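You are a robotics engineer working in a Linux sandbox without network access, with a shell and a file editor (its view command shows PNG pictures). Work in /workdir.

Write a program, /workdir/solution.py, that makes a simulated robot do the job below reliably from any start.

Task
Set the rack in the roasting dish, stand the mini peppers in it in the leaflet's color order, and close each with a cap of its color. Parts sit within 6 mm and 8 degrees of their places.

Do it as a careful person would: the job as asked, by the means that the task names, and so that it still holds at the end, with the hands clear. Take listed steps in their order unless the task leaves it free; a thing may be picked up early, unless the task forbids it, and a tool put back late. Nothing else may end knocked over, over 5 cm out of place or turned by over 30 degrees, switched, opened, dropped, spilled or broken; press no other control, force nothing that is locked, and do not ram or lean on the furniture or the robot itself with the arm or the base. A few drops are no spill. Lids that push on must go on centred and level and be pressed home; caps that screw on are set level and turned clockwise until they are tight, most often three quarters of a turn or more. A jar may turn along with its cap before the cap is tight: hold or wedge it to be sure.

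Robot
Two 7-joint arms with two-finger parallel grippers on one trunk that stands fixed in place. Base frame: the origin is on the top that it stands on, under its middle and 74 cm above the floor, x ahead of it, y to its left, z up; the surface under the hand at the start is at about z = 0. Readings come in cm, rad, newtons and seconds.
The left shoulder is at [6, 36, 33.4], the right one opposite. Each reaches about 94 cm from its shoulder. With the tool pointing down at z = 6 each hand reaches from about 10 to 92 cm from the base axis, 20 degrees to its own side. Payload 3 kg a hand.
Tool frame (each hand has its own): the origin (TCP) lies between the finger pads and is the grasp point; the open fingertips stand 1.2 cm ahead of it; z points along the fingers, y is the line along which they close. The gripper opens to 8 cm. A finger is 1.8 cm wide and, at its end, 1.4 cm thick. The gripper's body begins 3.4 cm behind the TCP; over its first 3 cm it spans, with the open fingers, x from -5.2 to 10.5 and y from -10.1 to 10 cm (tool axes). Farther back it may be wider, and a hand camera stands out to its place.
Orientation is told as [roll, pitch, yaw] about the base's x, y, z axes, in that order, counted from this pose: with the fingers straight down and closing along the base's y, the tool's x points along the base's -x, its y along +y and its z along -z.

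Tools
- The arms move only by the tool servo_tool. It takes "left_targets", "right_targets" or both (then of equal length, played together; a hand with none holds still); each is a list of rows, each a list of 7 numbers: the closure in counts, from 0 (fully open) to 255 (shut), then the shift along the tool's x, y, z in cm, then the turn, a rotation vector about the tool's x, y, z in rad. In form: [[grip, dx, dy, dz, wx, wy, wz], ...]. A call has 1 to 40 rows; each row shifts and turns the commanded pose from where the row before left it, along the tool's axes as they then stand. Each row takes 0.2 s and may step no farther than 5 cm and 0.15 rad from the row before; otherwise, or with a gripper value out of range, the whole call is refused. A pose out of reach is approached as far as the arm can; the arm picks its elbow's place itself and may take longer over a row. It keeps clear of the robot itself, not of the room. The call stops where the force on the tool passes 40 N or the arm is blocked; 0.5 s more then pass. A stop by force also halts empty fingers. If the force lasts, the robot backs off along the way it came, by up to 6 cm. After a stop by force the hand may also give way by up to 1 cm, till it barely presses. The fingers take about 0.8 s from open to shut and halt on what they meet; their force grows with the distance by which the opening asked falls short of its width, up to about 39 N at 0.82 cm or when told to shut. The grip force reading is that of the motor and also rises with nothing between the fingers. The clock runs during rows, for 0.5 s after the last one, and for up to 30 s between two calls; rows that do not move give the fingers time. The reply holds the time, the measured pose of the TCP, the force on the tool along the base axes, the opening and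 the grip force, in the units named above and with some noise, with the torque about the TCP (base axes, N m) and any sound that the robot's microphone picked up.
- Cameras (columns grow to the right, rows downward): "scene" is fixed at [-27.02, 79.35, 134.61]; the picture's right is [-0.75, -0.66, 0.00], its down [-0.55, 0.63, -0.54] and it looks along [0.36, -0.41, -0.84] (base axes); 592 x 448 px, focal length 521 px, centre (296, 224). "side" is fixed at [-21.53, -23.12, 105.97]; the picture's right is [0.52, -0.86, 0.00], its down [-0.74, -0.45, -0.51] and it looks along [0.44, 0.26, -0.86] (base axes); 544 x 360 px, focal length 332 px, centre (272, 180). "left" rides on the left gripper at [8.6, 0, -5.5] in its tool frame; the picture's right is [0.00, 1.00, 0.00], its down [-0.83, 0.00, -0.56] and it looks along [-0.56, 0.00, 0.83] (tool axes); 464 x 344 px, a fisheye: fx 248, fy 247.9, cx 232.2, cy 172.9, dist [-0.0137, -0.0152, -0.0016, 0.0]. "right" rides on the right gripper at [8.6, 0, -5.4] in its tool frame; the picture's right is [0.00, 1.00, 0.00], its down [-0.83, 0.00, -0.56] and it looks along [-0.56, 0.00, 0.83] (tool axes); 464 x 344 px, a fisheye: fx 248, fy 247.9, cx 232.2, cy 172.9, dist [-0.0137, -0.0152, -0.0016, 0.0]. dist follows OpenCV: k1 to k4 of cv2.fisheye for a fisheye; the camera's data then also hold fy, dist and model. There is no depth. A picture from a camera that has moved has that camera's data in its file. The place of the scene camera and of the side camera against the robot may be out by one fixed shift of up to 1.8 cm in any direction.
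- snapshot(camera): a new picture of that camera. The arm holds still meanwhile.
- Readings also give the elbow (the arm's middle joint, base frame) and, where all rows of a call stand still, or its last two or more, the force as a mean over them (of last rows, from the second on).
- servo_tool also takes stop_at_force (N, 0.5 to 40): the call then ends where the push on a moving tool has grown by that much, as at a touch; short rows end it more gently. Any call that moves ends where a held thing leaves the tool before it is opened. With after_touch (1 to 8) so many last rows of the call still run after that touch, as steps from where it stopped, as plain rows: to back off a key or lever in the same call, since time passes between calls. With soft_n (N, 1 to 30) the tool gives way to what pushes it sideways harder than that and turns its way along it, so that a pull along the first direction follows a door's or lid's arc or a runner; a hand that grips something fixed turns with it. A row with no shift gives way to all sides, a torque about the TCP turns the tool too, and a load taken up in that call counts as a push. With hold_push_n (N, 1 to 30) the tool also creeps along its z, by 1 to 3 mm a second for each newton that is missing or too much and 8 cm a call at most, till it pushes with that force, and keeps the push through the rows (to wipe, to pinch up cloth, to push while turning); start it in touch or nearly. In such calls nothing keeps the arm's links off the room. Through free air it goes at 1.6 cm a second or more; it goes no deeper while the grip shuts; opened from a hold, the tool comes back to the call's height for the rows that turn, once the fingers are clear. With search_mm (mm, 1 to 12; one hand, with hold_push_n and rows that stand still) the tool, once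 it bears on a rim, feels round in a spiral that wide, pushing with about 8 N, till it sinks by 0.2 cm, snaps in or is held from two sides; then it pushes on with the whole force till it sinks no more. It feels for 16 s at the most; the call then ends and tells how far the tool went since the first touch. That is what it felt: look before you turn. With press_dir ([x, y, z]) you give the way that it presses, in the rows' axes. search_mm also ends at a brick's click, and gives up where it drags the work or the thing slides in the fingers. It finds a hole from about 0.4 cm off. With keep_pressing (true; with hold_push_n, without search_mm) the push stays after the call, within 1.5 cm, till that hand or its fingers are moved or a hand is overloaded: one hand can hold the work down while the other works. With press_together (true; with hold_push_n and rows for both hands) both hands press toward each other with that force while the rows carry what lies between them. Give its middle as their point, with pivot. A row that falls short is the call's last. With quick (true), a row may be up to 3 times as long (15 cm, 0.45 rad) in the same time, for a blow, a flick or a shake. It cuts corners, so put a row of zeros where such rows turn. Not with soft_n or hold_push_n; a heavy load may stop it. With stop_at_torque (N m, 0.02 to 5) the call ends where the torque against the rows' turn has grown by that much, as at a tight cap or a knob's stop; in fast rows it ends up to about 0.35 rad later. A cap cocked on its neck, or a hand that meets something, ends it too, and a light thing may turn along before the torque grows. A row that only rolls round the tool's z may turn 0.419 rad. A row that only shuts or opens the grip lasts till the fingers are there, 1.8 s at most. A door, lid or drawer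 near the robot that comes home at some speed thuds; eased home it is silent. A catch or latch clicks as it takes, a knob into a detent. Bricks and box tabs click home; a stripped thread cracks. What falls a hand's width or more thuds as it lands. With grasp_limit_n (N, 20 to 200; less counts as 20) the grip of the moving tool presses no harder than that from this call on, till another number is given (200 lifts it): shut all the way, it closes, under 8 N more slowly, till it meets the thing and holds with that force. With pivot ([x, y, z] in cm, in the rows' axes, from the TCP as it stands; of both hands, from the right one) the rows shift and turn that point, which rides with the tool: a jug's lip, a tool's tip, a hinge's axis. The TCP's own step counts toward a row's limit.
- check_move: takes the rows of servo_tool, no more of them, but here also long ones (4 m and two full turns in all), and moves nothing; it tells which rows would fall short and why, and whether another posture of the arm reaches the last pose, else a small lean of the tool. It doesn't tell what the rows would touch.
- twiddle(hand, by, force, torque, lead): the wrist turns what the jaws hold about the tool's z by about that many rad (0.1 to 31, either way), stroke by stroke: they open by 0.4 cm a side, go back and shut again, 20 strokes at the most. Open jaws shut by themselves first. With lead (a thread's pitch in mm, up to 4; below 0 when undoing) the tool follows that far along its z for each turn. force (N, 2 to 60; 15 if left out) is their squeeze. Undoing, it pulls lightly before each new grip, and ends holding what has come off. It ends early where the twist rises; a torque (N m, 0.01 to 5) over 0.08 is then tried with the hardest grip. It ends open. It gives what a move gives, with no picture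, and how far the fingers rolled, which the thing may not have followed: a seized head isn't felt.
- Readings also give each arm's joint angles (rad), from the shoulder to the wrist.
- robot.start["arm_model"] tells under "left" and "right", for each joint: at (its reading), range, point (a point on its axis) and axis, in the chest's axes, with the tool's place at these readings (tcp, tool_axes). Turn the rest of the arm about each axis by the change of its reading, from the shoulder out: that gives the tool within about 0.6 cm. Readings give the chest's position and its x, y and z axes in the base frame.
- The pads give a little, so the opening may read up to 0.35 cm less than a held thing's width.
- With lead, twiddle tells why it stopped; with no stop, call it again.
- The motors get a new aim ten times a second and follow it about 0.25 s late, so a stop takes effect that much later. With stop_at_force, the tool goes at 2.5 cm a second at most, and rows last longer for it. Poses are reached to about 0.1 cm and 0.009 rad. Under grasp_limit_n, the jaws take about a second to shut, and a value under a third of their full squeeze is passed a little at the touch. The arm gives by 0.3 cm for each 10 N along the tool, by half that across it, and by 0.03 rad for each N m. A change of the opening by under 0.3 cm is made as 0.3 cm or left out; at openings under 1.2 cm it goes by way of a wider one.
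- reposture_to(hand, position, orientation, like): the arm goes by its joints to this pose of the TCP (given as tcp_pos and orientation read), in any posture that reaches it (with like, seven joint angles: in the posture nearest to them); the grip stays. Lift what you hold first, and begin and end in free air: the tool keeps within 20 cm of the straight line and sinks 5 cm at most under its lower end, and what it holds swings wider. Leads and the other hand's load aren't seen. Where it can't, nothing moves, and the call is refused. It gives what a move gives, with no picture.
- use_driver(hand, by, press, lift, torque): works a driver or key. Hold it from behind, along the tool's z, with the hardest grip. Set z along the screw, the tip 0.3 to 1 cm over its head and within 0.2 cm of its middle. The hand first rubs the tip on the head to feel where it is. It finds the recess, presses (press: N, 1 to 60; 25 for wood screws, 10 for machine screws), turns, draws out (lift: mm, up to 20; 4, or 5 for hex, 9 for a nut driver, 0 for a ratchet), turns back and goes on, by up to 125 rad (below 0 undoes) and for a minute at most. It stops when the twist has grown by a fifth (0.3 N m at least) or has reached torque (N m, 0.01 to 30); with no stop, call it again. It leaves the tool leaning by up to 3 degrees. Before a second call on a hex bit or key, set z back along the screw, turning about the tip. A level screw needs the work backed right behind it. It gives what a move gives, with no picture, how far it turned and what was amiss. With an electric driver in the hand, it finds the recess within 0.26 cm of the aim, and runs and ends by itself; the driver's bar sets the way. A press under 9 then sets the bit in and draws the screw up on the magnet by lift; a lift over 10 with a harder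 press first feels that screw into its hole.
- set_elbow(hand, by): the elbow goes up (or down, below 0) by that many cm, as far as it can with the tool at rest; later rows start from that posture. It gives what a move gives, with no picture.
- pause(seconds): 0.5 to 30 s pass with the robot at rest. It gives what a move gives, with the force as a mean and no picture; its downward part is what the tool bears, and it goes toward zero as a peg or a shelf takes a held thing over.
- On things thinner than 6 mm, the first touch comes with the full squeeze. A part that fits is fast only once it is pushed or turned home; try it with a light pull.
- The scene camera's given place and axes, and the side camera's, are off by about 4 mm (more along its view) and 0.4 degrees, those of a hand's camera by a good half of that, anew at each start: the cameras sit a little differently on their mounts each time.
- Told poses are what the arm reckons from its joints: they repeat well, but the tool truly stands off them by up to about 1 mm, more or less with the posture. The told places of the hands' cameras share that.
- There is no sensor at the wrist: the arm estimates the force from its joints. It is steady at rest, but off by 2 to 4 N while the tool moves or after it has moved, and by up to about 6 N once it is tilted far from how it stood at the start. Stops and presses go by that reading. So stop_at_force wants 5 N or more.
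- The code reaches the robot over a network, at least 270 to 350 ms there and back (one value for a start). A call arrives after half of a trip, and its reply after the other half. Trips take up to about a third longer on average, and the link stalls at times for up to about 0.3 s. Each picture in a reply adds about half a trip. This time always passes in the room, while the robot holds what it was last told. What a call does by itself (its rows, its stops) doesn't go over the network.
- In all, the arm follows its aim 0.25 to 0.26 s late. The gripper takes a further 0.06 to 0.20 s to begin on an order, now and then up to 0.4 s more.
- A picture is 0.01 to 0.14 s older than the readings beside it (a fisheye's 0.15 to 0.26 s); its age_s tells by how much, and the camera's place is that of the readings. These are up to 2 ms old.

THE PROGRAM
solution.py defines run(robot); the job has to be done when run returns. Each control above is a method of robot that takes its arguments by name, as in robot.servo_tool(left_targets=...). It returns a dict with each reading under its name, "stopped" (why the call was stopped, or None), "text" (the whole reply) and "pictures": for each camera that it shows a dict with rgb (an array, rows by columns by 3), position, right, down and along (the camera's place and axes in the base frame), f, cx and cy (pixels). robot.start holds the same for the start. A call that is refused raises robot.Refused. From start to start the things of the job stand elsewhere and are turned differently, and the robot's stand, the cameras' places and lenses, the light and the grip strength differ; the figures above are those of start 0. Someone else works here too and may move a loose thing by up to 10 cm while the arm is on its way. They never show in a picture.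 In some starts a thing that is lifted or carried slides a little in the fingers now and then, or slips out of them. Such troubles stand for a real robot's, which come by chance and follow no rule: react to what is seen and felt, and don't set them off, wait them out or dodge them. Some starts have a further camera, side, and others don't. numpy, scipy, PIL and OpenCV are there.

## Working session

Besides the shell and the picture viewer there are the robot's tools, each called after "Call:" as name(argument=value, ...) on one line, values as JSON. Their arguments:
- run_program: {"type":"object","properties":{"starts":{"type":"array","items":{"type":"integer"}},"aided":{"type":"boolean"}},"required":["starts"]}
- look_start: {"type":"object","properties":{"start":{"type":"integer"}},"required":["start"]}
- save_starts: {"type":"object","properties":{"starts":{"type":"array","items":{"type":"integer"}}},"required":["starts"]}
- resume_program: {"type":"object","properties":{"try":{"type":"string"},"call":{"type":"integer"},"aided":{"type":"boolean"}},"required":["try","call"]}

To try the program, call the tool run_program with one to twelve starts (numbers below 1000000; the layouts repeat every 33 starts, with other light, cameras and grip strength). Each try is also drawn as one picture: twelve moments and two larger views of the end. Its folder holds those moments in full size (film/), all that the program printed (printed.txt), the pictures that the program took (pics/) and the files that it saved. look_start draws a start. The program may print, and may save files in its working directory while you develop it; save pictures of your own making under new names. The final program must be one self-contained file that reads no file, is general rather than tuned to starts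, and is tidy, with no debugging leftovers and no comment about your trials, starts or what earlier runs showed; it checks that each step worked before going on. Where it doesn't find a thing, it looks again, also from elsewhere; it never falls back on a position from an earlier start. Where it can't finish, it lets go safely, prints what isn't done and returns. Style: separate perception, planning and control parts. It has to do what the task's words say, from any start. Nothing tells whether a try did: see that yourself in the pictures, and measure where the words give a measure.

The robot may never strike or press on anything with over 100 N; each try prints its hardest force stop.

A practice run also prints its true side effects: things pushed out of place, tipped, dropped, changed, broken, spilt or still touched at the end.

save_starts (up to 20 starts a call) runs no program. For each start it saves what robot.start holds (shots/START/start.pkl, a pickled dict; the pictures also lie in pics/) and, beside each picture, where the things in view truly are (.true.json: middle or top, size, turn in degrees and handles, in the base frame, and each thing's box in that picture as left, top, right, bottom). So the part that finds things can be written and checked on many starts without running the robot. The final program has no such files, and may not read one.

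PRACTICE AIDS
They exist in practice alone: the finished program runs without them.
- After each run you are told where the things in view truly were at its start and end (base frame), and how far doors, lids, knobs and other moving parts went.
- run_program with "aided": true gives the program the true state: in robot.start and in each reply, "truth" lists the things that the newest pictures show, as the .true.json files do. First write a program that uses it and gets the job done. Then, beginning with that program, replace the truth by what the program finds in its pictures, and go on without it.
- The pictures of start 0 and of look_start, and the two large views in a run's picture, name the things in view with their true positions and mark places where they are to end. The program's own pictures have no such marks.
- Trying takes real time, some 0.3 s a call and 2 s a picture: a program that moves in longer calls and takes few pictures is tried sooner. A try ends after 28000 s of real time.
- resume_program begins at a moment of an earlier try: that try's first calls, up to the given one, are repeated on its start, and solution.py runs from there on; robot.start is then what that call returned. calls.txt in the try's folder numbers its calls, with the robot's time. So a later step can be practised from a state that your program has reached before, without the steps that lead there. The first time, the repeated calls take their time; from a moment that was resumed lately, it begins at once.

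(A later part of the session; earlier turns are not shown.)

```bash
cd /workdir; cat src/35_eyes.py src/80_job.py
```

```text
# ----------------------------------------------------------------------------------------------
# Perception: keeping the world up to date
# ----------------------------------------------------------------------------------------------

FAIR_SUPPORT, GOOD_SUPPORT = 0.4, 0.5
STAYS_PUT = springs((0.2, 0.2, 1e-3), (1e-4, 1e-4, 0.015))
ANYHOW = springs((5.0, 5.0, 2.0), (0.15, 0.15, 0.3))


def table_spots(yaws):
    return grid(np.arange(10, 72, 2), np.arange(-64, 92, 2), np.radians(yaws))


def find_furnishings(world, views):
    """Look for whichever of rack, dish, boards, leaflet and walls is still unknown."""
    def find(outline, spots, taken=()):
        T, share = locate(outline, views, clear_of([T for T in taken if T is not None], spots))
        return T if share > FAIR_SUPPORT else None

    any_way = table_spots(np.arange(-180, 0, 7.5))
    if world.rack is None:
        world.rack = find(RACK_EDGES, any_way)
    if world.dish is None:
        world.dish = find(DISH_EDGES, any_way, [world.rack])
    for half, outline in zip(BOARD_HALVES, BOARD_EDGES):
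        if half not in dict(world.boards):
            board = find(outline, any_way, [world.rack, world.dish, *dict(world.boards).values()])
            world.boards += [] if board is None else [(half, board)]
    world.corner = find_corner(views)
    if world.leaflet is None:
        spots = table_spots(np.arange(-45, 46, 7.5))
        world.leaflet = find(SHEET_EDGES, spots[(spots[:, 0] > 26) & (spots[:, 0] < world.corner[0] - 10)])


def sighting(outline, view, T, enough):
    """The pose as a new picture sharpens it, and whether the picture confirms it (None: can't tell)."""
    distance = np.linalg.norm(T[:3, 3] - view.eye)
    if distance > 48.0 or tally(outline, [view], T)[1] < 25:
        return T, None
    sharper = refine_outline(outline, [view], T, STAYS_PUT, (0.6, 0.4, 0.3))
    hits, in_sight = tally(outline, [view], sharper, clarity=0.5)
    if hits < enough * in_sight:
        return T, False if distance < 40.0 else None
    return sharper if distance < 40.0 else T, True


def update_furnishings(world, view):
    """Sharpen dish and rack by a picture, or doubt them. Gives whether it shows the dish unmoved."""
    mark(view, view.crowded, world, world.parts)
    seated, verdicts = world.rack_seated(), {}
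    if world.rack is not None:
        rack, verdicts["rack"] = sighting(RACK_EDGES_IN_DISH if seated else RACK_EDGES_ANYWHERE, view, world.rack, 0.8)
        if seated:
            world.dish = rack @ np.linalg.inv(world.rack) @ world.dish
        world.rack = rack
    world.dish, verdicts["dish"] = sighting(DISH_EDGES, view, world.dish, 0.55)
    if seated and verdicts["rack"]:
        return True
    world.doubts |= {name for name, verdict in verdicts.items() if verdict is False}
    return bool(verdicts["dish"])


def spots_round(T):
    shifts = np.arange(-12, 13, 1.5)
    return grid(shifts, shifts, np.radians(np.arange(-30, 31, 6))) + (*T[:2, 3], yaw_of(T))


def shift_between(T, other):
    """About how far the ends of a long thing lie apart at two poses."""
    return np.linalg.norm(difference(T, other) * (1, 1, 1, 15, 15, 15))


def find_dish_again(world, view):
    """Find the dish near its last place; what is in it has gone along. Gives whether it had stayed."""
    view.crowded[:] = 0
    stayed = refine_outline(DISH_EDGES, [view], world.dish, STAYS_PUT, (0.6, 0.4, 0.3))
    dish, _ = locate(DISH_EDGES, [view], spots_round(world.dish))
    dish = best_lengthwise([view], stayed if dish is None else dish)
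    if dish_merit([view], dish) < dish_merit([view], stayed) + 0.15:
        dish = stayed
    if support(DISH_EDGES, [view], dish) < FAIR_SUPPORT:
        return False
    moved, move = shift_between(dish, world.dish) > 0.6, dish @ np.linalg.inv(world.dish)
    if moved:
        world.rack = move @ world.rack if world.rack_seated() else world.rack
        for part in filter(world.in_dish, world.parts):
            part.pose, part.views = move @ part.pose, []
    world.dish = dish
    return not moved


def find_rack_again(world, view):
    """Find the rack near its last place, be it on something. Gives whether it had stayed."""
    if any(map(world.in_a_hole, world.parts)):
        return find_dish_again(world, view)
    x, y, yaw = *world.rack[:2, 3], yaw_of(world.rack)
    starts = [world.rack, locate(RACK_EDGES, [view], spots_round(world.rack))[0], raised(world.dish, DISH_FLOOR)]
    starts += [flat_pose(x + dx, y + dy, yaw, z) for dx, dy, z in grid((-2, 0, 2), (-2, 0, 2), (0.5, 3.0))]
    fits = [refine_outline(RACK_EDGES_ANYWHERE, [view], T, ANYHOW, (1.5, 1.5, 1.0, 0.7, 0.5, 0.3))
            for T in starts if T is not None]
    rack = max(fits, key=partial(support, RACK_EDGES_ANYWHERE, [view]))
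    if support(RACK_EDGES_ANYWHERE, [view], rack) < GOOD_SUPPORT:
        return False
    if tilt_of(rack) < 0.03 and rack[2, 3] < 0.9:
        level = DISH_FLOOR * within(world.dish, (2.0, 2.0), rack[:3, 3])
        rack = refine_outline(RACK_EDGES_ANYWHERE, [view], flat_pose(*rack[:2, 3], yaw_of(rack), level))
    moved, world.rack = shift_between(rack, world.rack) > 0.8, rack
    return not moved


def find_in_hand(world, view, part):
    """A carried part as the picture of the hand that holds it shows it; it may have slid or swung."""
    if part.shape is RACK:
        stiffness = springs((0.4, 0.4, 0.4), (0.05, 0.05, 0.1))

        def fit(start):
            T = refine_outline(RACK_EDGES_ANYWHERE, [view], start, stiffness, (1.0, 0.7, 0.5, 0.3, 0.2, 0.2))
            return replace(part, pose=T, score=support(RACK_EDGES_ANYWHERE, [view], T))

        return best_after_slides(fit, view.tool, part.pose, (0, 0.6), (0, -0.12, 0.12), enough=0.8)

    stiffness = springs((0.3, 0.1, 0.3), (0.1, 0.25, 0.1), view.tool[:3, :3])
    spin = np.r_[0, 0, 0, part.pose[:3, 2]]
    stiffness -= 0.98 * np.outer(stiffness @ spin, stiffness @ spin) / (spin @ stiffness @ spin)
    backdrop = Backdrop(replace(world, rack=None), view, part, world.parts)

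    def fit(start):
        reaches = (0.8, 0.6, 0.4, 0.3, 0.2, 0.2)
        return fit_part(replace(part, pose=start), [backdrop], reaches, lambda _: start, stiffness)

    drops = (0, 0.7, 1.4, 2.1) if part.shape is PEPPER else (0, 0.5)
    seen = best_after_slides(fit, view.tool, part.pose, drops, (0, -0.3, 0.3), enough=0.9)
    seen.add_tint(backdrop.tint(seen) * (seen.score > FAIR_MATCH))
    return seen


def best_after_slides(fit, tool, T, drops, swings, enough):
    """The fit from a held pose or, if clearly better, from where a slide in the fingers would leave it."""
    best = None
    for swing, drop in grid(swings, drops):
        seen = fit(raised(tool @ pose(rotation=turn((0, 1, 0), swing)) @ np.linalg.inv(tool) @ T, -drop))
        if best is None or seen.score > best.score + 0.05:
            best = seen
        if best.score > enough:
            break
    return best


def clings(world, view, part):
    """Whether a part that was let go is still where the hand held it, on one finger or the other."""
    backdrop = Backdrop(replace(world, rack=None), view, part, [])
    return part.shape is not RACK and any(
        backdrop.match(replace(part, pose=pose(side * view.tool[:3, 1]) @ part.pose)) > 0.6 for side in (-0.6, 0, 0.6))


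def mark_carried(view, part):
    """Rule the carried part out of a picture, so that it isn't taken for something on the table."""
    points = grid(*[(-half - 0.3, half + 0.3) for half in RACK_HALF], (0, RACK_TOP))
    if part.shape is RACK:
        points = apply(part.pose, np.linspace(points[:, None], points[None], 9).reshape(-1, 3))
    else:
        points = part.centre + 1.15 * (body_points(part) - part.centre)
    if view.faces(part.centre):
        view.fill(view.carried, points, 1)


# ----------------------------------------------------------------------------------------------
# The job
# ----------------------------------------------------------------------------------------------

OVERVIEWS = ((36, -28), (38, 18), (38, 62))
SEARCH_SPOTS = ((22, -8), (24, -40), (52, -38), (50, -10), (20, 20), (24, 60), (54, 56), (46, 76), (40, 36))
TOUCH, STRIDE, PATIENCE = 8.0, 1.3, 12
SQUEEZE = {RACK: 40, PEPPER: 20, CAP: 20}


@dataclass
class Load:
    """A part in a hand, with its pose in the tool's frame."""
    pick: Stop
    part: Part
    in_tool: np.ndarray
    width: float

    @property
    def hand(self):
        return self.pick.hand


class Job:
    """Looks, plans and moves in turn, always going on from what the pictures last showed."""

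    def __init__(self, robot):
        self.control, self.world = Control(robot), World()
        self.arms = self.control.arms
        self.mounts = {hand: np.eye(4) for hand in HANDS}
        self.casts = {hand: [] for hand in HANDS}       # the colour cast of each picture so far
        self.shunned = {hand: [] for hand in HANDS}     # postures from which something failed
        self.rests, self.recent, self.load = {}, [], None
        self.last_spot, self.unfound = None, 0          # of the part in work; parts that a search missed
        self.approved = False                           # by a last look at the filled dish
        self.rng = np.random.default_rng(0)

    # Moving about ------------------------------------------------------------------------------

    def holds(self, hand):
        return self.load is not None and self.load.hand == hand

    def holds_rack(self):
        return self.load is not None and self.load.part.shape is RACK

    def carried(self):
        return replace(self.load.part, pose=self.control.tool(self.load.hand) @ self.load.in_tool)

    def space(self, hand):
        solids = world_solids(self.world)
        if self.load and not self.holds(hand):
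            solids += part_solids(self.carried())
        return Space(self.arms, hand, self.control.postures(), solids)

    def spheres(self, hand):
        spheres = hand_balls(self.control.gap(hand))
        if self.holds(hand):
            return np.vstack([spheres, placed(self.load.in_tool, part_balls(self.load.part.shape))])
        return spheres

    def planner(self):
        return Planner(self.arms, self.control.postures(), self.rests, self.shunned)

    def go(self, hand, goal):
        """Take the arm to a posture along a free path."""
        barred = []
        level = 0.35 if self.holds(hand) and self.holds_rack() else None
        for _ in range(5):
            space = self.space(hand)
            if travel(space.q, goal) < 0.05:
                return
            path = space.route(goal, self.spheres(hand), self.rng, barred, level)
            if path is None:
                break
            for q in path:
                if not self.stride_to(hand, q):
                    barred.append((self.control.postures()[hand], q))
                    break
            if space.arm.akin(self.control.postures()[hand], goal):
                return
        self.shunned[hand].append(goal)
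        raise NoWay(f"the {hand} arm found no free way")

    def stride_to(self, hand, goal):
        """Go straight to a posture, in strides too short for the robot to pick a way of its own."""
        start = self.control.postures()[hand]
        for q in np.linspace(start, goal, 2 + int(np.abs(goal - start).max() / STRIDE))[1:]:
            before = self.control.postures()[hand]
            if not self.control.repose(hand, q):
                return False
            self.check_move(hand, before)
            if not self.arms[hand].akin(self.control.postures()[hand], q):
                return False
        return True

    def make_room_for(self, hand):
        other = other_hand(hand)
        if other in self.rests and not self.holds(other):
            self.go(other, self.rests[other])

    def slide(self, hand, goal):
        before = self.control.postures()[hand]
        self.control.slide(hand, goal)
        self.check_move(hand, before)

    def lift(self, stop):
        self.slide(stop.hand, raised(self.control.tool(stop.hand), stop.rise))

    def check_move(self, hand, before):
        """After a bump, go back to where the move began and keep away from there."""
        bumped, arm = self.control.bumped(), self.arms[hand]
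        if bumped:
            arm.bumps.append(arm.link_balls(self.control.postures()[hand])[0])
            self.control.repose(hand, before)
        self.check_load()
        if bumped:
            raise NoWay(f"the {hand} arm met something")

    def check_load(self):
        if self.load is None:
            return
        if not self.control.lost_hold() and self.control.gap(self.load.hand) > 0.5 * self.load.width:
            return
        hand, part = self.load.hand, self.carried()
        self.load, self.recent, self.last_spot = None, [], part.centre[:2]
        self.control.open(hand)
        if part.shape is RACK:
            self.world.rack = flat_pose(*part.centre[:2], yaw_of(part.pose))
            self.world.doubts |= {"dish", "rack"}
        raise StepFailed(f"the {part} slipped out of the fingers")

    # Looking -----------------------------------------------------------------------------------

    def picture(self, hand):
        """A picture from where the hand is; it also shows how the hand holds its load."""
        control, load = self.control, self.load
        screens = screen_solids(self.arms, hand, control.postures())
        if self.world.leaflet is not None:
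            screens += leaflet_solids(self.world.leaflet)
        view = View(control.picture(hand), hand, control.tool(hand), control.gap(hand), self.mounts[hand],
                    screens, self.casts[hand])
        self.casts[hand].append(view.cast)
        if self.holds(hand):
            seen = find_in_hand(self.world, view, self.carried())
            load.part = seen
            if seen.score > 0.5:
                load.in_tool = np.linalg.inv(view.tool) @ seen.pose
        if load:
            mark_carried(view, self.carried())
        return view

    def take_in(self, view, dish_confirmed=True):
        update_parts(self.world, view, self.recent, dish_confirmed)
        self.recent = self.recent[-3:] + [view]

    def look(self, hand):
        self.study(self.picture(hand))

    def study(self, view):
        """Update the world by a new picture, and clear up any doubt that it raises."""
        dish_confirmed = update_furnishings(self.world, view)
        if not self.world.doubts:
            self.take_in(view, dish_confirmed)
        self.clear_up()

    def clear_up(self):
        """Find the dish and the rack anew, from above, if they may have been moved."""
        world = self.world
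        if world.doubts and self.holds_rack():
            self.go(self.load.hand, self.load.pick.hover)
        for name in sorted(world.doubts):
            find_again = find_dish_again if name == "dish" else find_rack_again
            for heading, distance in ((0.0, 34), (0.7, 34), (-0.7, 42), (0.0, 34)):
                hand = self.aim(getattr(world, name)[:3, 3], distance, slant=0.2, heading=heading)
                view = hand and self.picture(hand)
                if view and find_again(world, view):
                    self.take_in(view)
                    break
                self.recent = []
            world.doubts.remove(name)

    def lookers(self, point):
        """The hands that could look at a point, the handiest first."""
        if self.load:
            return [other_hand(self.load.hand) if self.holds_rack() else self.load.hand]
        return sorted(HANDS, key=lambda hand: abs(np.linalg.norm(self.arms[hand].shoulder[:2] - point[:2]) - 30))

    def aim(self, target, distance, hands=None, **options):
        """Bring a hand's camera to bear on a point. Gives that hand, or None."""
        target = np.array(target, float)
        for hand in hands or self.lookers(target):
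            self.make_room_for(hand)
            for q in self.space(hand).lookouts(target, distance, self.spheres(hand), **options):
                with suppress(NoWay):
                    self.go(hand, q)
                    return hand
        return None

    def look_at(self, target, distance, **options):
        hand = self.aim(target, distance, **options)
        if hand:
            self.look(hand)

    # Getting to know the table -----------------------------------------------------------------

    def survey(self):
        views = self.find_furnishings()
        self.rests = {hand: self.space(hand).rest(self.world.corner) for hand in HANDS}
        self.read_leaflet()
        for hand in self.lookers(self.world.rack[:3, 3])[::-1]:
            views += self.calibrate(hand)
        for view in views:
            view.frame = view.told @ self.mounts[view.hand]
            view.screens += leaflet_solids(self.world.leaflet)
            self.take_in(view)
        for _, board in self.world.boards:
            for heading in (-0.7, 0.7):
                self.look_at(board[:3, 3], 32, slant=0.35, heading=heading)

    def find_furnishings(self):
        world, views = self.world, []
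        for count, spot in enumerate(OVERVIEWS + SEARCH_SPOTS, 1):
            hand = self.aim((*spot, 0), 42, ["left" if spot[1] > 0 else "right"], slant=0.2, heading=0.0)
            views += [self.picture(hand)] if hand else []
            if count >= len(OVERVIEWS):
                find_furnishings(world, views)
                found = all(T is not None for T in (world.rack, world.dish, world.leaflet))
                if found and (len(world.boards) == len(BOARD_HALVES) or count > 6):
                    return views
        raise StepFailed("the dish, the rack or the leaflet is not to be seen")

    def calibrate(self, hand):
        """Find how the hand's camera sits, from pictures of the dish with the hand turned."""
        for _ in range(3):
            views = [self.picture(hand) for heading in (-1.4, 0.0, 1.4)
                     if self.aim(self.world.dish[:3, 3], 30, [hand], slant=0.1, heading=heading)]
            if len(views) < 2:
                break
            find_dish_again(self.world, views[1])
            mount, (dish,) = calibrate(views, [(DISH_EDGES, best_lengthwise(views, self.world.dish))])
            if min(support(DISH_EDGES, [view], dish) for view in views) > GOOD_SUPPORT:
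                self.mounts[hand], self.world.dish = mount, dish
                return views
        return []

    def read_leaflet(self):
        for across, distance in ((-12, 24), (-12, 18), (0, 32), (10, 24)):
            hand = self.aim(apply(self.world.leaflet, [on_sheet(across, 7.0)])[0], distance, HANDS[::-1],
                            slant=0.6, heading=yaw_of(self.world.leaflet))
            self.world.order = hand and read_order(self.picture(hand), self.world.leaflet)
            if self.world.order:
                return
        raise StepFailed("the leaflet's colour order can't be read")

    def search(self, shape):
        """Look round the table, first where the last part was, until every open hole has its part."""
        heading = self.rng.uniform(-0.8, 0.8)
        spots = sorted((self.world.dish[:2, 3], *OVERVIEWS, *SEARCH_SPOTS),
                       key=lambda spot: np.linalg.norm(spot - self.last_spot))
        for spot in (self.last_spot, *spots):
            self.look_at((*spot, 0), 34, slant=0.15, heading=heading)
            for part in list(self.world.parts):
                if not part.proven and np.linalg.norm(part.centre[:2] - spot) < 25.0 and self.world.missing(shape):
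                    self.make_sure_of(part)
            self.unfound = self.world.missing(shape)
            if not self.unfound:
                return

    def is_fresh(self, part):
        return part in self.world.parts and any(view in part.views for view in self.recent[-3:])

    def look_closely_at(self, part):
        self.look_at(part.centre, 22, slant=0.45, away_from=part.views[-1].eye if part.views else None)

    def make_sure_of(self, part):
        """Look at a part from close by and from another side, unless it has just been seen well."""
        if part in self.world.parts and not (self.is_fresh(part) and len(part.views) > 1 and part.score > GOOD_MATCH):
            self.look_closely_at(part)

    # Carrying ----------------------------------------------------------------------------------

    def is_above(self, stop):
        return self.arms[stop.hand].akin(self.control.postures()[stop.hand], stop.hover, HOVER_PLAY)

    def hover_over(self, stop):
        self.make_room_for(stop.hand)
        self.go(stop.hand, stop.hover)
        if not self.load:
            self.control.open(stop.hand, stop.gap)
        self.look(stop.hand)

    def line_up(self, transfer, goals):
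        """Go over the part and look, until the hand is above the grip that is planned for what it saw."""
        part = transfer.part
        for attempt in range(4):
            self.hover_over(transfer.pick)
            if part.shape is RACK:
                part = self.world.rack_part()
            elif attempt == 0:
                self.make_sure_of(part)
            if part.shape is not RACK and not self.is_fresh(part):
                raise StepFailed(f"the {part} is not where it was")
            pick, transfer = transfer.pick, self.planner().transfer(self.world, part, goals(part), [transfer.pick.hand])
            if transfer is None:
                self.shunned[pick.hand].append(pick.hover)
                raise StepFailed(f"the {part} can't be taken as it lies")
            if self.is_above(transfer.pick):
                return transfer
        raise StepFailed(f"no steady way to take the {part} was found")

    def take(self, transfer):
        pick, part, control = transfer.pick, transfer.part, self.control
        hand = pick.hand
        control.open(hand, pick.gap)
        self.slide(hand, raised(pick.tool, min(pick.rise, HOVER - 3)))
        if control.lower(hand, pick.tool, TOUCH) > 0.35:
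            self.back_off(transfer, f"a finger touched something on its way to the {part}")
        gap = control.close(hand, SQUEEZE[part.shape])
        in_tool = pick.skew @ np.linalg.inv(control.tool(hand)) @ part.pose
        endwise = in_tool[1, 2]     # if so, one pad sinks into the pepper's mouth
        if not -0.7 - 0.7 * abs(endwise) < gap - transfer.width < 0.3:
            self.back_off(transfer, f"the fingers closed to {gap:.1f} cm on the {part}")
        sunk = (transfer.width - gap) * endwise
        in_tool[1, 3] += sunk / 2 - apply(in_tool, [part.shape.middle * UP])[0, 1]
        self.load, self.recent = Load(pick, part, in_tool, gap + 2 * abs(sunk)), []
        self.world = self.world.without(part)
        self.lift(pick)

    def back_off(self, transfer, reason):
        pick = transfer.pick
        self.control.open(pick.hand, pick.gap)
        self.lift(pick)
        self.shunned[pick.hand].append(pick.hover)
        self.recent = []
        if transfer.part.shape is RACK:
            self.world.doubts.add("rack")
        self.look(pick.hand)
        raise StepFailed(reason)

    def plan_place(self, goals):
        load = self.load
        return self.planner().place(self.world, load.hand, load.part, np.linalg.inv(load.in_tool), load.width, goals)

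    def put(self, goals):
        """Carry the load over one of its goals(part), look, set it down and let go."""
        hand, control, looked = self.load.hand, self.control, False
        for _ in range(8):
            place = self.plan_place(goals(self.load.part))
            if place is None:
                break
            if not (looked and self.is_above(place)):
                with suppress(NoWay):
                    self.hover_over(place)
                    if self.holds_rack():
                        self.look_at(self.world.dish[:3, 3], 34, slant=0.8)
                    looked = True
                continue
            end = raised(place.tool, 0.3 if on_a_pepper(self.load.part.shape, place.part_pose) else -0.05)
            self.slide(hand, raised(end, HOVER - 2))
            short = control.lower(hand, end, TOUCH)
            self.check_load()
            if short < 0.4:
                return self.release(place)
            self.slide(hand, raised(place.tool, HOVER))
            self.shunned[hand].append(place.hover)
            if self.holds_rack():
                self.world.doubts.add("dish")
            looked = False
        raise StepFailed(f"the {self.load.part} could not be set down there")

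    def release(self, stop):
        """Let go, draw up and see that the part has stayed behind."""
        load, part = self.load, replace(self.carried(), views=[], score=GOOD_MATCH, proven=True)
        self.control.open(load.hand, stop.gap)
        self.load, self.recent, self.last_spot = None, [], part.centre[:2]
        if part.shape is RACK:
            level = DISH_FLOOR * within(self.world.dish, (2.0, 2.0), part.centre)
            self.world.rack = flat_pose(*part.pose[:2, 3], yaw_of(part.pose), level)
        else:
            pepper = self.world.pepper_under(part)
            part.pose = atop(pepper) if pepper else part.pose
            self.world.parts.append(part)
        self.lift(stop)
        view = self.picture(load.hand)
        if clings(self.world, view, replace(part, pose=view.tool @ load.in_tool)):
            if self.control.close(load.hand, SQUEEZE[part.shape]) > 0.5 * load.width:
                self.load, self.world = load, self.world.without(part)
                raise StepFailed(f"the {part} clung to a finger")
            self.control.open(load.hand, stop.gap)
        self.study(view)

    def put_aside(self):
        """Set the load down on a free spot, or else back where it came from."""
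        part = self.carried()
        for upright in () if part.shape is RACK else (True, False):
            for goals in set_down_poses(self.world, part, self.arms, part.centre, upright):
                if self.plan_place(goals):
                    return self.put(lambda _: goals)
        hand, pick = self.load.hand, self.load.pick
        self.make_room_for(hand)
        self.go(hand, pick.hover)
        self.control.lower(hand, pick.tool, TOUCH)
        return self.release(pick)

    # The steps ---------------------------------------------------------------------------------

    def carry_out(self, move):
        def goals(part):
            poses = move.goals(self.world, part)
            if poses is None:
                raise StepFailed(f"the {part} need not go there after all")
            return poses

        self.last_spot = move.transfer.part.centre[:2]
        self.take(self.line_up(move.transfer, goals))
        if self.holds_rack():
            self.look(self.load.hand)
        self.put(goals)

    def step(self):
        self.clear_up()
        shape = self.world.next_shape()
        if self.load:
            return self.put_aside()
        if not self.world.undone():
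            return self.inspect()
        if shape is not RACK and (self.world.missing(shape) > self.unfound or not self.world.loose(shape)):
            self.search(shape)
        move = self.planner().next_move(self.world)
        if move is None:
            for part in self.world.loose(shape):
                self.look_closely_at(part)
            raise StepFailed(f"no {shape.name} can be brought to its place")
        return self.carry_out(move)

    def inspect(self):
        """Check the filled dish from low down, where a cocked cap shows best, and from above."""
        views = []
        for slant, heading in ((1.0, -0.6), (1.0, 0.6), (0.3, 0.0)):
            hand = self.aim(self.world.dish[:3, 3] + 5 * UP, 25, slant=slant, heading=heading)
            views += [self.picture(hand)] if hand else []
        if views:
            self.study(views[-1])
            check_caps(self.world, views)
        self.approved = not self.world.undone()

    def work(self):
        self.survey()
        fewest, idle, told = len(self.world.undone()), 0, None
        while not self.approved and idle < PATIENCE:
            try:
                self.step()
            except StepFailed as reason:
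                if str(reason) != told:
                    told = str(reason)
                    print(f"Trying again: {told}.")
            left = len(self.world.undone())
            fewest, idle = (left, 0) if left < fewest else (fewest, idle + 1)

    def stand_back(self):
        """Put down what is still held, and draw both arms clear."""
        for _ in range(3):
            with suppress(StepFailed):
                if self.load:
                    self.put_aside()
                for hand in self.rests:
                    self.go(hand, self.rests[hand])
                return


def run(robot):
    job = Job(robot)
    try:
        job.work()
    except StepFailed as reason:
        print(f"Giving up: {reason}.")
    job.stand_back()
    undone = job.world.undone()
    print(f"Not in place: {', '.join(undone)}." if undone else "The job is done.")
```

```bash
cd /workdir; cat src/50_plan.py src/60_transfer.py
```

```text
# ----------------------------------------------------------------------------------------------
# Planning: postures and paths
# ----------------------------------------------------------------------------------------------

LINK_MARGIN, SELF_MARGIN, PATH_MARGIN, BUMP_MARGIN = 1.5, 1.0, 2.0, 6.0
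JOINT_WEIGHTS = np.array([1.0, 1.0, 1.0, 1.0, 0.7, 0.7, 0.5])
CAMERA_MOUNT = pose((8.6, 0, -5.5), np.array([(0, 1, 0), (-0.827, 0, -0.562), (-0.562, 0, 0.827)]).T)


def travel(q_from, q_to):
    return np.linalg.norm((q_from - q_to) * JOINT_WEIGHTS, axis=-1)


class Space:
    """The free space of one arm, with the other arm standing still."""

    def __init__(self, arms, hand, postures, solids):
        other = other_hand(hand)
        self.hand, self.arm, self.q = hand, arms[hand], postures[hand]
        self.column = base_solids(self.arm)
        self.solids = solids + base_solids(arms[other]) + arm_solids(arms[other], postures[other])

    def hand_room(self, tools, spheres):
        return clearance(self.solids + self.column, placed(tools, spheres))

    def arm_room(self, q):
        """How far the links keep from the room, the arm itself and its bumps, beyond their margins."""
        links, tool = self.arm.link_balls(q)
        outline = np.vstack([balls(grid((0,), (-7.6, 0, 7.6), (-6.5,)), 3.4), balls([(9.2, 0, -6.4)], 2.1),
                             balls([(0, 7.6, -13.7)], 2.4)])
        far_end = np.concatenate([links[..., 10:, :], placed(tool, outline)], -2)
        apart = far_end[..., :, None, :] - links[..., None, :4, :] * (1, 1, 1, -1)
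        own = np.min(np.linalg.norm(apart[..., :3], axis=-1) - apart[..., 3], (-1, -2))
        own = np.minimum(own, clearance(self.column, links[..., 8:, :]))
        room = np.minimum(clearance(self.solids, links) - LINK_MARGIN, own - SELF_MARGIN)
        for bump in self.arm.bumps:
            room = np.minimum(room, np.linalg.norm(links - bump, axis=-1)[..., 10:].max(-1) - BUMP_MARGIN)
        return room

    def strain(self, q, room):
        """The cost of a posture: near an obstacle, near a joint limit or with the wrist twisted."""
        return (0.25 * np.maximum(3.0 - room, 0) ** 2 + 6.0 * np.maximum(0.4 - self.arm.slack(q), 0)
                + 0.15 * (q[..., 2] ** 2 + q[..., 4] ** 2))

    def stances(self, tools, rolls=36):
        """The free postures for the tool poses: (index of the pose, posture, cost).

        For a pose nearby they include the posture that a straight move from here ends in.
        """
        index, q = self.arm.postures(tools, rolls)
        here = self.arm.forward(self.q)[0]
        near = np.flatnonzero((np.linalg.norm(tools[:, :3, 3] - here[:3, 3], axis=1) < 14.0)
                              & (np.sum(tools[:, :3, :3] * here[:3, :3], (1, 2)) > 1 + 2 * np.cos(0.5)))
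        if len(near):
            glided = self.arm.follow(np.tile(self.q, (len(near), 1)), tools[near])[:, -1]
            good = self.arm.slack(glided) > 0.1
            index, q = np.r_[index, near[good]], np.r_[q, glided[good]]
        room = self.arm_room(q)
        free = room > 0
        return index[free], q[free], self.strain(q[free], room[free])

    def passable(self, q_from, q_to, spheres, margin, keep_level):
        q = np.linspace(q_from, q_to, 3 + int(np.abs(q_to - q_from).max() / 0.035))
        tools = self.arm.forward(q)[0]
        points = tools[:, :3, 3]
        if points[:, 2].min() < points[[0, -1], 2].min() - 4.0:
            return False
        if np.linalg.norm(points - np.linspace(points[0], points[-1], len(q)), axis=1).max() > 17.0:
            return False
        if keep_level and dot(tools[:, 2, :3], tools[0, 2, :3]).min() < np.cos(keep_level):
            return False
        room = self.arm_room(q)
        if room.min() < min(0.0, room[0] - 0.1, room[-1] - 0.1):
            return False
        room = self.hand_room(tools, spheres)
        return room.min() >= min(margin, room[0] - 0.1, room[-1] - 0.1)

    def route(self, goal, spheres, rng, barred=(), keep_level=None):
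        """Postures to go through, joint by joint, from the present one to the goal; or None."""
        ends = np.array([self.q, goal])
        tools = self.arm.forward(ends)[0]
        lifted = [self.arm.follow(ends, raised(tools, height))[:, -1] for height in (6, 14, 24)]
        for spread in (0.15, 0.35, 0.7):
            anchors = np.concatenate([ends] + lifted)
            share = rng.random((160, 1))
            extra = (share * anchors[0::2][rng.integers(4, size=160)]
                     + (1 - share) * anchors[1::2][rng.integers(4, size=160)] + rng.normal(0, spread, (160, 7)))
            extra = np.concatenate(lifted + [extra])
            free = (self.arm.slack(extra) > 0.1) & (self.arm_room(extra) > 0.5)
            free &= self.hand_room(self.arm.forward(extra)[0], spheres) > PATH_MARGIN + 0.5
            nodes = np.concatenate([ends, extra[free][:70]])
            path = self.search(nodes, spheres, barred, keep_level)
            if path is not None:
                return path
        return None

    def search(self, nodes, spheres, barred, keep_level):
        """The shortest way from node 0 to node 1; edges are checked only once they are on it."""
        lengths = travel(nodes[:, None], nodes[None]) + 0.4
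        for q_from, q_to in barred:
            lengths[np.outer(travel(nodes, q_from) < 0.1, travel(nodes, q_to) < 0.1)] = np.inf
        checked = set()
        for _ in range(150):
            before = dijkstra(np.where(np.isfinite(lengths), lengths, 0), indices=0, return_predecessors=True)[1]
            if before[1] < 0:
                return None
            path = [1]
            while path[0] != 0:
                path.insert(0, before[path[0]])
            for edge in zip(path, path[1:]):
                if edge not in checked and not self.passable(*nodes[list(edge)], spheres, PATH_MARGIN, keep_level):
                    lengths[edge] = lengths[edge[::-1]] = np.inf
                    break
                checked.add(edge)
            else:
                return nodes[path[1:]]
        return None

    def rest(self, corner):
        """A posture with the hand drawn up and out of the other arm's way."""
        x, y, z = self.arm.shoulder
        spots = [(x + ahead, max(y + np.sign(y) * 25, corner[1] + 17), z + 10) for ahead in (30, 36)]
        _, q, strain = self.stances(pose(spots, TOOL_DOWN))
        return q[np.argmin(strain + 0.3 * np.abs(q[:, 6]))] if len(q) else self.q

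    def lookouts(self, target, distance, spheres, slant=0.0, heading=None, away_from=None, count=4):
        """Postures, best first, whose camera sees the target from about that distance.

        slant is the angle of the line of sight from the vertical; heading, if given, is the way
        that the camera faces; away_from is a point that the camera should keep well off.
        """
        headings = np.arange(16) * np.pi / 8 if heading is None else heading + np.array([0, -0.2, 0.2])
        options = grid(headings, slant + np.array([0, -0.25, 0.25]), (1.0, 1.25, 1.6))
        facing = turn(UP, options[:, 0])
        sight = facing @ turn((0, 1, 0), -options[:, 1]) @ -UP
        pitch = np.radians(34 - 8) - options[:, 1]
        tools = pose(rotation=facing @ turn((0, 1, 0), pitch) @ TOOL_DOWN)
        eyes = np.asarray(target) - sight * distance * options[:, 2:]
        tools[:, :3, 3] = eyes - tools[:, :3, :3] @ CAMERA_MOUNT[:3, 3]
        cost = 4.0 * np.abs(options[:, 1] - slant) + 4.0 * (options[:, 2] - 1)
        if heading is not None:
            cost += 3.0 * np.abs(options[:, 0] - heading)
        if away_from is not None:
            cost += 12.0 * np.maximum(dot(-sight, unit(np.asarray(away_from) - target)) - 0.75, 0)
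        free = np.flatnonzero(self.hand_room(tools, spheres) > PATH_MARGIN + 1.0)
        index, q, strain = self.stances(tools[free], rolls=24)
        total = cost[free[index]] + strain + travel(q, self.q)
        return distinct(q[np.argsort(total)], count)


def distinct(postures, count):
    """The first few postures that differ clearly from each other."""
    chosen = []
    while len(postures) and len(chosen) < count:
        chosen.append(postures[0])
        postures = postures[travel(postures, postures[0]) > 0.5]
    return chosen


# ----------------------------------------------------------------------------------------------
# Planning: grips, and where to take a part next
# ----------------------------------------------------------------------------------------------

HOVER, LOW_HOVER, HOVER_PLAY = 9.0, 5.0, 3.0
LEVELS = np.array([0.0, 1.0, 2.5, 4.5, 6.5, HOVER])
SPINS = pose(rotation=turn(UP, np.radians(np.arange(0, 360, 15))))
RELEASE_PLAY, EASY_COST = 1.2, 9.0


@dataclass
class Grips:
    """Ways to hold a part across one width: tool poses in the part's frame, and their costs."""
    tools: np.ndarray
    width: float
    costs: np.ndarray


def side_grips(heights, width, contact, lean=0.0, straight_cost=0.0):
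    """Grips across the part's axis at every pitch. The pads touch it contact ahead of the TCP;
    lean moves that spot toward the lower corner of pitched pads."""
    pitch, height = grid(np.radians(np.arange(-180, 180, 10)), heights).T
    turned = turn((0, 1, 0), pitch) @ TOOL_DOWN
    spot = np.stack(np.broadcast_arrays(-lean * np.sin(pitch) * (np.cos(pitch) > 0), 0.0, contact), -1)
    tools = pose(np.outer(height, UP) - (turned @ spot[..., None])[..., 0], turned)
    return Grips(tools, width, 0.5 * np.abs(height - heights[0]) + straight_cost * (np.abs(np.sin(pitch)) < 0.1))


def knob_grips():
    grips = side_grips((4.0,), 2 * KNOB_RADIUS, 0.4)
    return Grips((SPINS[:, None] @ grips.tools).reshape(-1, 4, 4), grips.width, np.tile(grips.costs, len(SPINS)))


def end_grips():
    """Grips of a pepper from its bottom to its mouth, deep and shallow, at twice as many spins."""
    turned = [((0, 0, 1), (side, 0, 0), (0, side, 0)) for side in (1, -1)]
    tools = [pose(rotation=turn(UP, spin)) @ pose((-short, 0, PEPPER_HEIGHT / 2), turned)
             for short, spin in grid((0.2, 0.8), np.radians((0, 7.5)))]
    return Grips(np.concatenate(tools), PEPPER_HEIGHT, np.repeat((1.0, 2.0), 4))


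# Pads that lie straight along a pepper's ribs are apt to cling to it.
GRIPS = {RACK: [knob_grips()], PEPPER: [side_grips((3.9, 4.5, 3.2), 4.9, 0.4, straight_cost=1.5), end_grips()],
         CAP: [side_grips((1.05,), 4.6, 0.7, lean=0.9)]}
HIGH_CAP_GRIPS = [side_grips((1.45,), 4.6, 0.7, lean=0.9)]      # they keep off the pepper under a cap


def skewed_styles(amount, cost):
    skews = amount * np.array([(0.2, 0, 0), (-0.2, 0, 0), (0, 0, 0.25), (0, 0, -0.25)])
    return [(1.9, pose(rotation=skew), rise, cost + 1.5 * (rise < HOVER))
            for skew in Rotation.from_rotvec(skews).as_matrix() for rise in (HOVER, LOW_HOVER)]


# Ways to come at a part, in groups from roomy to cramped: (play of the fingers, their skew, rise, cost).
PICK_STYLES = ([(2.4, pose(), HOVER, 0.0), (1.4, pose(), HOVER, 1.0)],
               [(1.9, pose(), LOW_HOVER, 3.0)] + skewed_styles(1.0, 4.0), skewed_styles(1.8, 10.0))


@dataclass
class Stop:
    """One end of a transfer: the tool's pose, the posture a rise above it and the fingers' opening."""
    hand: str
    tool: np.ndarray
    hover: np.ndarray
    rise: float
    gap: float
    part_pose: np.ndarray
    cost: float
    skew: np.ndarray = field(default_factory=pose)      # of the fingers; the part turns by it as they close


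@dataclass
class Transfer:
    part: Part
    pick: Stop
    place: Stop
    width: float
    cost: float


@dataclass
class Move:
    """A transfer and its end: a hole, one of some poses aside, or for the rack the dish."""
    transfer: Transfer
    hole: int = None
    aside: np.ndarray = None

    def goals(self, world, part):
        """The poses at which the part may be left as the world now stands; None if there is none."""
        if part.shape is RACK:
            return spun(RACK, raised(world.dish, DISH_FLOOR))
        if any(part is world.seated(part.shape, hole) for hole in range(len(HOLES))):
            return None
        if self.aside is not None:
            return self.aside
        if part.shape is not world.next_shape() or part.colour != world.order[self.hole]:
            return None
        return spun(part.shape, world.aim(part.shape, self.hole))


def on_a_pepper(shape, T):
    return shape is CAP and T[2, 3] > DISH_FLOOR + RACK_TOP + 1.0


def spun(shape, T):
    """The poses that are as good as this one for a part of that shape."""
    if shape is RACK:
        return T @ SPINS[::len(SPINS) // 2]
    return (T if tilt_of(T) < 0.01 else axis_pose(T[:3, 3], T[:3, 2])) @ SPINS


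def approaches(space, tools, gap, rise, shunned):
    """For each tool pose: the cost of coming down onto it from so far above, and the posture to start from."""
    costs, hovers = np.full(len(tools), np.inf), np.zeros((len(tools), 7))
    spheres = hand_balls(gap)
    keep = np.flatnonzero((tools[:, 2, 2] < -0.3) & (np.abs(tools[:, 2, 1]) < 0.35))
    room = np.full(len(keep), np.inf)
    for level in LEVELS * rise / HOVER:
        here = space.hand_room(raised(tools[keep], level), spheres)
        room = np.minimum(room, here + (0.5 if level == 0 else 0))
        keep, room = keep[here > 0.1], room[here > 0.1]
    index, q, strain = space.stances(tools[keep], rolls=24)
    total = (strain + 0.5 * travel(q, space.q) + 4.0 * np.maximum(1.0 - room[index], 0) ** 2
             + 3.0 * (1 + tools[keep[index], 2, 2]) + 4.0 * np.abs(tools[keep[index], 2, 1])
             + 0.03 * np.maximum(-np.sign(space.arm.shoulder[1]) * tools[keep[index], 1, 3], 0))
    order = np.lexsort((total, index))
    best = order[np.arange(len(order)) - np.searchsorted(index[order], index[order]) < 3]
    index, q, total = keep[index[best]], q[best], total[best]
    if len(index) == 0:
        return costs, hovers
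    above = raised(tools[index], rise)
    way_up = space.arm.follow(q, above)
    room = space.arm_room(way_up[:, 1::2]).min(1)
    reached = np.linalg.norm(space.arm.forward(way_up[:, -1])[0][:, :3, 3] - above[:, :3, 3], axis=1) < 0.2
    total += 2.0 * np.maximum(travel(way_up[:, -1], q) - 0.6, 0) + 0.25 * np.maximum(2.0 - room, 0) ** 2
    total += 1.0 * ~space.arm.akin(way_up[:, -1], space.q, HOVER_PLAY)
    for posture in shunned:
        tool = space.arm.forward(posture)[0]
        alike = (np.abs(dot(above[:, :3, 1], tool[:3, 1])) > 0.9) & (dot(above[:, :3, 2], tool[:3, 2]) > 0.9)
        total += 2.5 * (alike & (np.linalg.norm(above[:, :3, 3] - tool[:3, 3], axis=1) < 2.5))
        total += 2.5 * (travel(way_up[:, -1], posture) < 0.4)
    good = np.flatnonzero(reached & (room > 0) & (space.arm.slack(way_up).min(1) > 0.1))
    for k in good[np.argsort(-total[good])]:
        costs[index[k]], hovers[index[k]] = total[k], way_up[k, -1]
    return costs, hovers


class Planner:
    """Plans transfers in a given world. The arm that isn't used is taken to be at rest."""

    def __init__(self, arms, postures, rests, shunned):
        self.arms, self.postures, self.rests, self.shunned = arms, postures, rests, shunned
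        self.known_picks = {}

    def space(self, world, hand):
        return Space(self.arms, hand, {**self.rests, hand: self.postures[hand]}, world_solids(world))

    def stops(self, world, hand, poses, grips, gap, rise=HOVER):
        """For each grip: the best stop with the part at one of the poses, or None."""
        tools, gap = poses[:, None] @ grips, min(gap, FULL_GAP)
        costs, hovers = approaches(self.space(world, hand), tools.reshape(-1, 4, 4), gap, rise, self.shunned[hand])
        costs, hovers = costs.reshape(tools.shape[:2]), hovers.reshape(*tools.shape[:2], 7)
        return [Stop(hand, tools[i, j], hovers[i, j], rise, gap, poses[i], costs[i, j])
                if costs[i, j] < np.inf else None for j, i in enumerate(costs.argmin(0))]

    def picks(self, world, hand, part, grips):
        """For each grip: the best stop that takes the part, in the roomiest style that can."""
        def stops(play, skew, rise, cost):
            return [stop and replace(stop, cost=stop.cost + cost, skew=skew)
                    for stop in self.stops(world, hand, poses, grips.tools @ skew, grips.width + play, rise)]

        key = (hand, part, id(grips))
        if key not in self.known_picks:
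            poses = part.pose[None] if part.shape is RACK else spun(part.shape, part.pose)
            if on_a_pepper(part.shape, part.pose):
                poses = poses[np.abs(poses[:, 2, 1]) < 0.13]    # both pads level with its rim
            for styles in PICK_STYLES:
                self.known_picks[key] = [cheapest(alike) for alike in zip(*(stops(*style) for style in styles))]
                if any(self.known_picks[key]) or part.shape is RACK:
                    break
        return self.known_picks[key]

    def places(self, world, hand, part, grips, width, goals):
        """For each grip: the best stop that leaves the part at one of the goals."""
        world = world.without(part)
        others = [solid for other in world.parts for solid in part_solids(other)]
        lowered = np.stack([placed(raised(goals, level), part_balls(part.shape)) for level in LEVELS])
        free = clearance(others, lowered).min(0) > -0.3
        if not free.any():
            return [None] * len(grips)
        return self.stops(world, hand, goals[free], grips, width + RELEASE_PLAY)

    def place(self, world, hand, part, grip, width, goals):
        """The best stop for a part that is held; a pepper or a cap may lean a little, as it rights itself."""
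        if part.shape is RACK:
            return self.places(world, hand, part, grip[None], width, goals)[0]
        grip = pose(rotation=turn(UP, np.pi / 2 - np.arctan2(grip[1, 1], grip[0, 1]))) @ grip
        middle = part.shape.middle * UP
        for angles in ((0.0,), (-0.06, 0.06), (-0.12, 0.12)):
            leans = pose(middle, turn((0, 1, 0), angles)) @ pose(-middle)
            stop = cheapest(self.places(world, hand, part, leans @ grip, width, goals))
            if stop:
                return stop
        return None

    def transfer(self, world, part, goals, hands=HANDS):
        """The cheapest way to carry the part to one of the goals in one go: (pick, place, width)."""
        best, least = None, np.inf
        ways = HIGH_CAP_GRIPS if on_a_pepper(part.shape, part.pose) else GRIPS[part.shape]
        for hand in hands:
            reach = np.linalg.norm(np.vstack([part.centre, goals[0, :3, 3]]) - self.arms[hand].shoulder, axis=1)
            for grips in ways if reach.max() < 94 else ():
                picks = self.picks(world, hand, part, grips)
                usable = [j for j, pick in enumerate(picks) if pick]
                places = self.places(world, hand, part, grips.tools[usable], grips.width, goals) if usable else ()
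                for j, place in zip(usable, places):
                    cost = picks[j].cost + grips.costs[j] + place.cost if place else np.inf
                    if cost < least:
                        best, least = Transfer(part, picks[j], place, grips.width, cost), cost
        return best

    def way(self, world, part, goals, stages, limit):
        """The first transfer on a way to the goals with so many stops between, and its goals."""
        if stages == 0:
            transfer = self.transfer(world, part, goals)
            return (transfer, goals) if transfer and transfer.cost < limit else None
        for between in set_down_poses(world, part, self.arms, goals[0, :3, 3], upright=stages == 1):
            transfer = self.transfer(world, part, between)
            if transfer and transfer.cost < limit:
                moved = replace(part, pose=come_to_rest(part, transfer.place.part_pose))
                later = replace(world, parts=world.without(part).parts + [moved])
                if self.way(later, moved, goals, stages - 1, limit):
                    return transfer, between
        return None

    def next_move(self, world):
        """The handiest move that brings the job on; failing that, one that gets a part out of the way."""
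        shape = world.next_shape()
        if shape is RACK:
            in_the_way = [part for part in world.parts
                          if world.in_dish(part) or within(world.rack, RACK_HALF, part.centre)]
            transfer = self.transfer(world, world.rack_part(), spun(RACK, raised(world.dish, DISH_FLOOR)))
            return self.move_aside(world, in_the_way) or (transfer and Move(transfer))
        holes = sorted(world.open_holes(shape), key=lambda hole: min(
            np.linalg.norm(world.seat(PEPPER, hole)[:2, 3] - arm.shoulder[:2]) for arm in self.arms.values()))
        pairs = [(part, hole) for hole in holes for part in world.loose(shape) if part.colour == world.order[hole]]
        for stages, limit in ((0, EASY_COST), (1, EASY_COST), (0, 2 * EASY_COST), (1, 2 * EASY_COST),
                              (2, 2 * EASY_COST), (0, np.inf), (1, np.inf), (2, np.inf)):
            for part, hole in pairs:
                way = self.way(world, part, spun(shape, world.aim(shape, hole)), stages, limit)
                if way:
                    return Move(way[0], aside=way[1]) if stages else Move(way[0], hole=hole)
        return self.move_aside(world, sorted(world.loose(shape), key=world.in_dish, reverse=True))

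    def move_aside(self, world, parts):
        for part in parts:
            for upright in (True, False):
                for goals in set_down_poses(world, part, self.arms, part.centre, upright):
                    transfer = self.transfer(world, part, goals)
                    if transfer:
                        return Move(transfer, aside=goals)
        return None


def cheapest(stops):
    return min(filter(None, stops), key=lambda stop: stop.cost, default=None)


def come_to_rest(part, T):
    """Where a part that is let go at a pose ends: a slightly tilted one rights itself."""
    if tilt_of(T) > 1.2:
        return T
    return pose((*T[:2, 3], body_points(replace(part, pose=T))[:, 2].min()))


def free_spots(world, part, arms, toward, count=5):
    """Level, roomy spots (x, y, height) on or beside the boards, handy for a part bound for a point."""
    spots = grid(np.arange(16, 62, 2), np.arange(-56, 84, 2), [0])
    near, level = np.zeros(len(spots), bool), np.ones(len(spots), bool)
    for half, board in world.boards:
        inside = within(board, np.array(half) - 3.0, spots)
        near |= within(board, np.array(half) + (4.0, 14.0), spots)
        level &= inside | ~within(board, np.array(half) + 4.5, spots)
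        spots[inside, 2] = BOARD_TOP
    spots = spots[near & level]
    obstacles = world_solids(replace(world.without(part), boards=[]))[1:]
    room = clearance(obstacles, balls(spots + 2.5 * UP, 2.6)[:, None], limit=10.0)
    radius = np.array([np.linalg.norm(spots[:, :2] - arm.shoulder[:2], axis=1) for arm in arms.values()])
    cost = (0.03 * (np.linalg.norm(spots - part.centre, axis=1) + np.linalg.norm(spots - toward, axis=1))
            - 0.4 * room + 0.15 * np.maximum(34 - radius.min(0), 0))
    spots, chosen = spots[room > 2.5][np.argsort(cost[room > 2.5])], []
    while len(spots) and len(chosen) < count:
        chosen.append(spots[0])
        spots = spots[np.linalg.norm(spots - spots[0], axis=1) > 9.0]
    return chosen


def resting_at(part, spot, tilt, headings):
    """Poses of a part that just touches a spot with its axis so far tilted toward the headings."""
    T = pose(rotation=turn((0, 1, 0), tilt))
    lowest, centre = body_points(replace(part, pose=T))[:, 2].min(), replace(part, pose=T).centre
    T[:3, 3] = -centre[0], 0, -lowest
    return pose(spot) @ headings @ T


def set_down_poses(world, part, arms, toward, upright):
    """Sets of poses, best first, at which a part could be put down to take it anew."""
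    spots = free_spots(world, part, arms, toward)
    if upright:
        for tilt in (0.0, 0.25) if part.shape is PEPPER else (0.0, 0.45, 0.9):
            for spot in spots:
                yield np.concatenate([resting_at(part, spot, way * tilt, SPINS) for way in {1, -1 if tilt else 1}])
    elif part.shape is PEPPER:
        for spot in spots[:3]:
            for heading in SPINS[::4]:
                yield spun(PEPPER, resting_at(part, spot, PEPPER.rests[1], heading))
```

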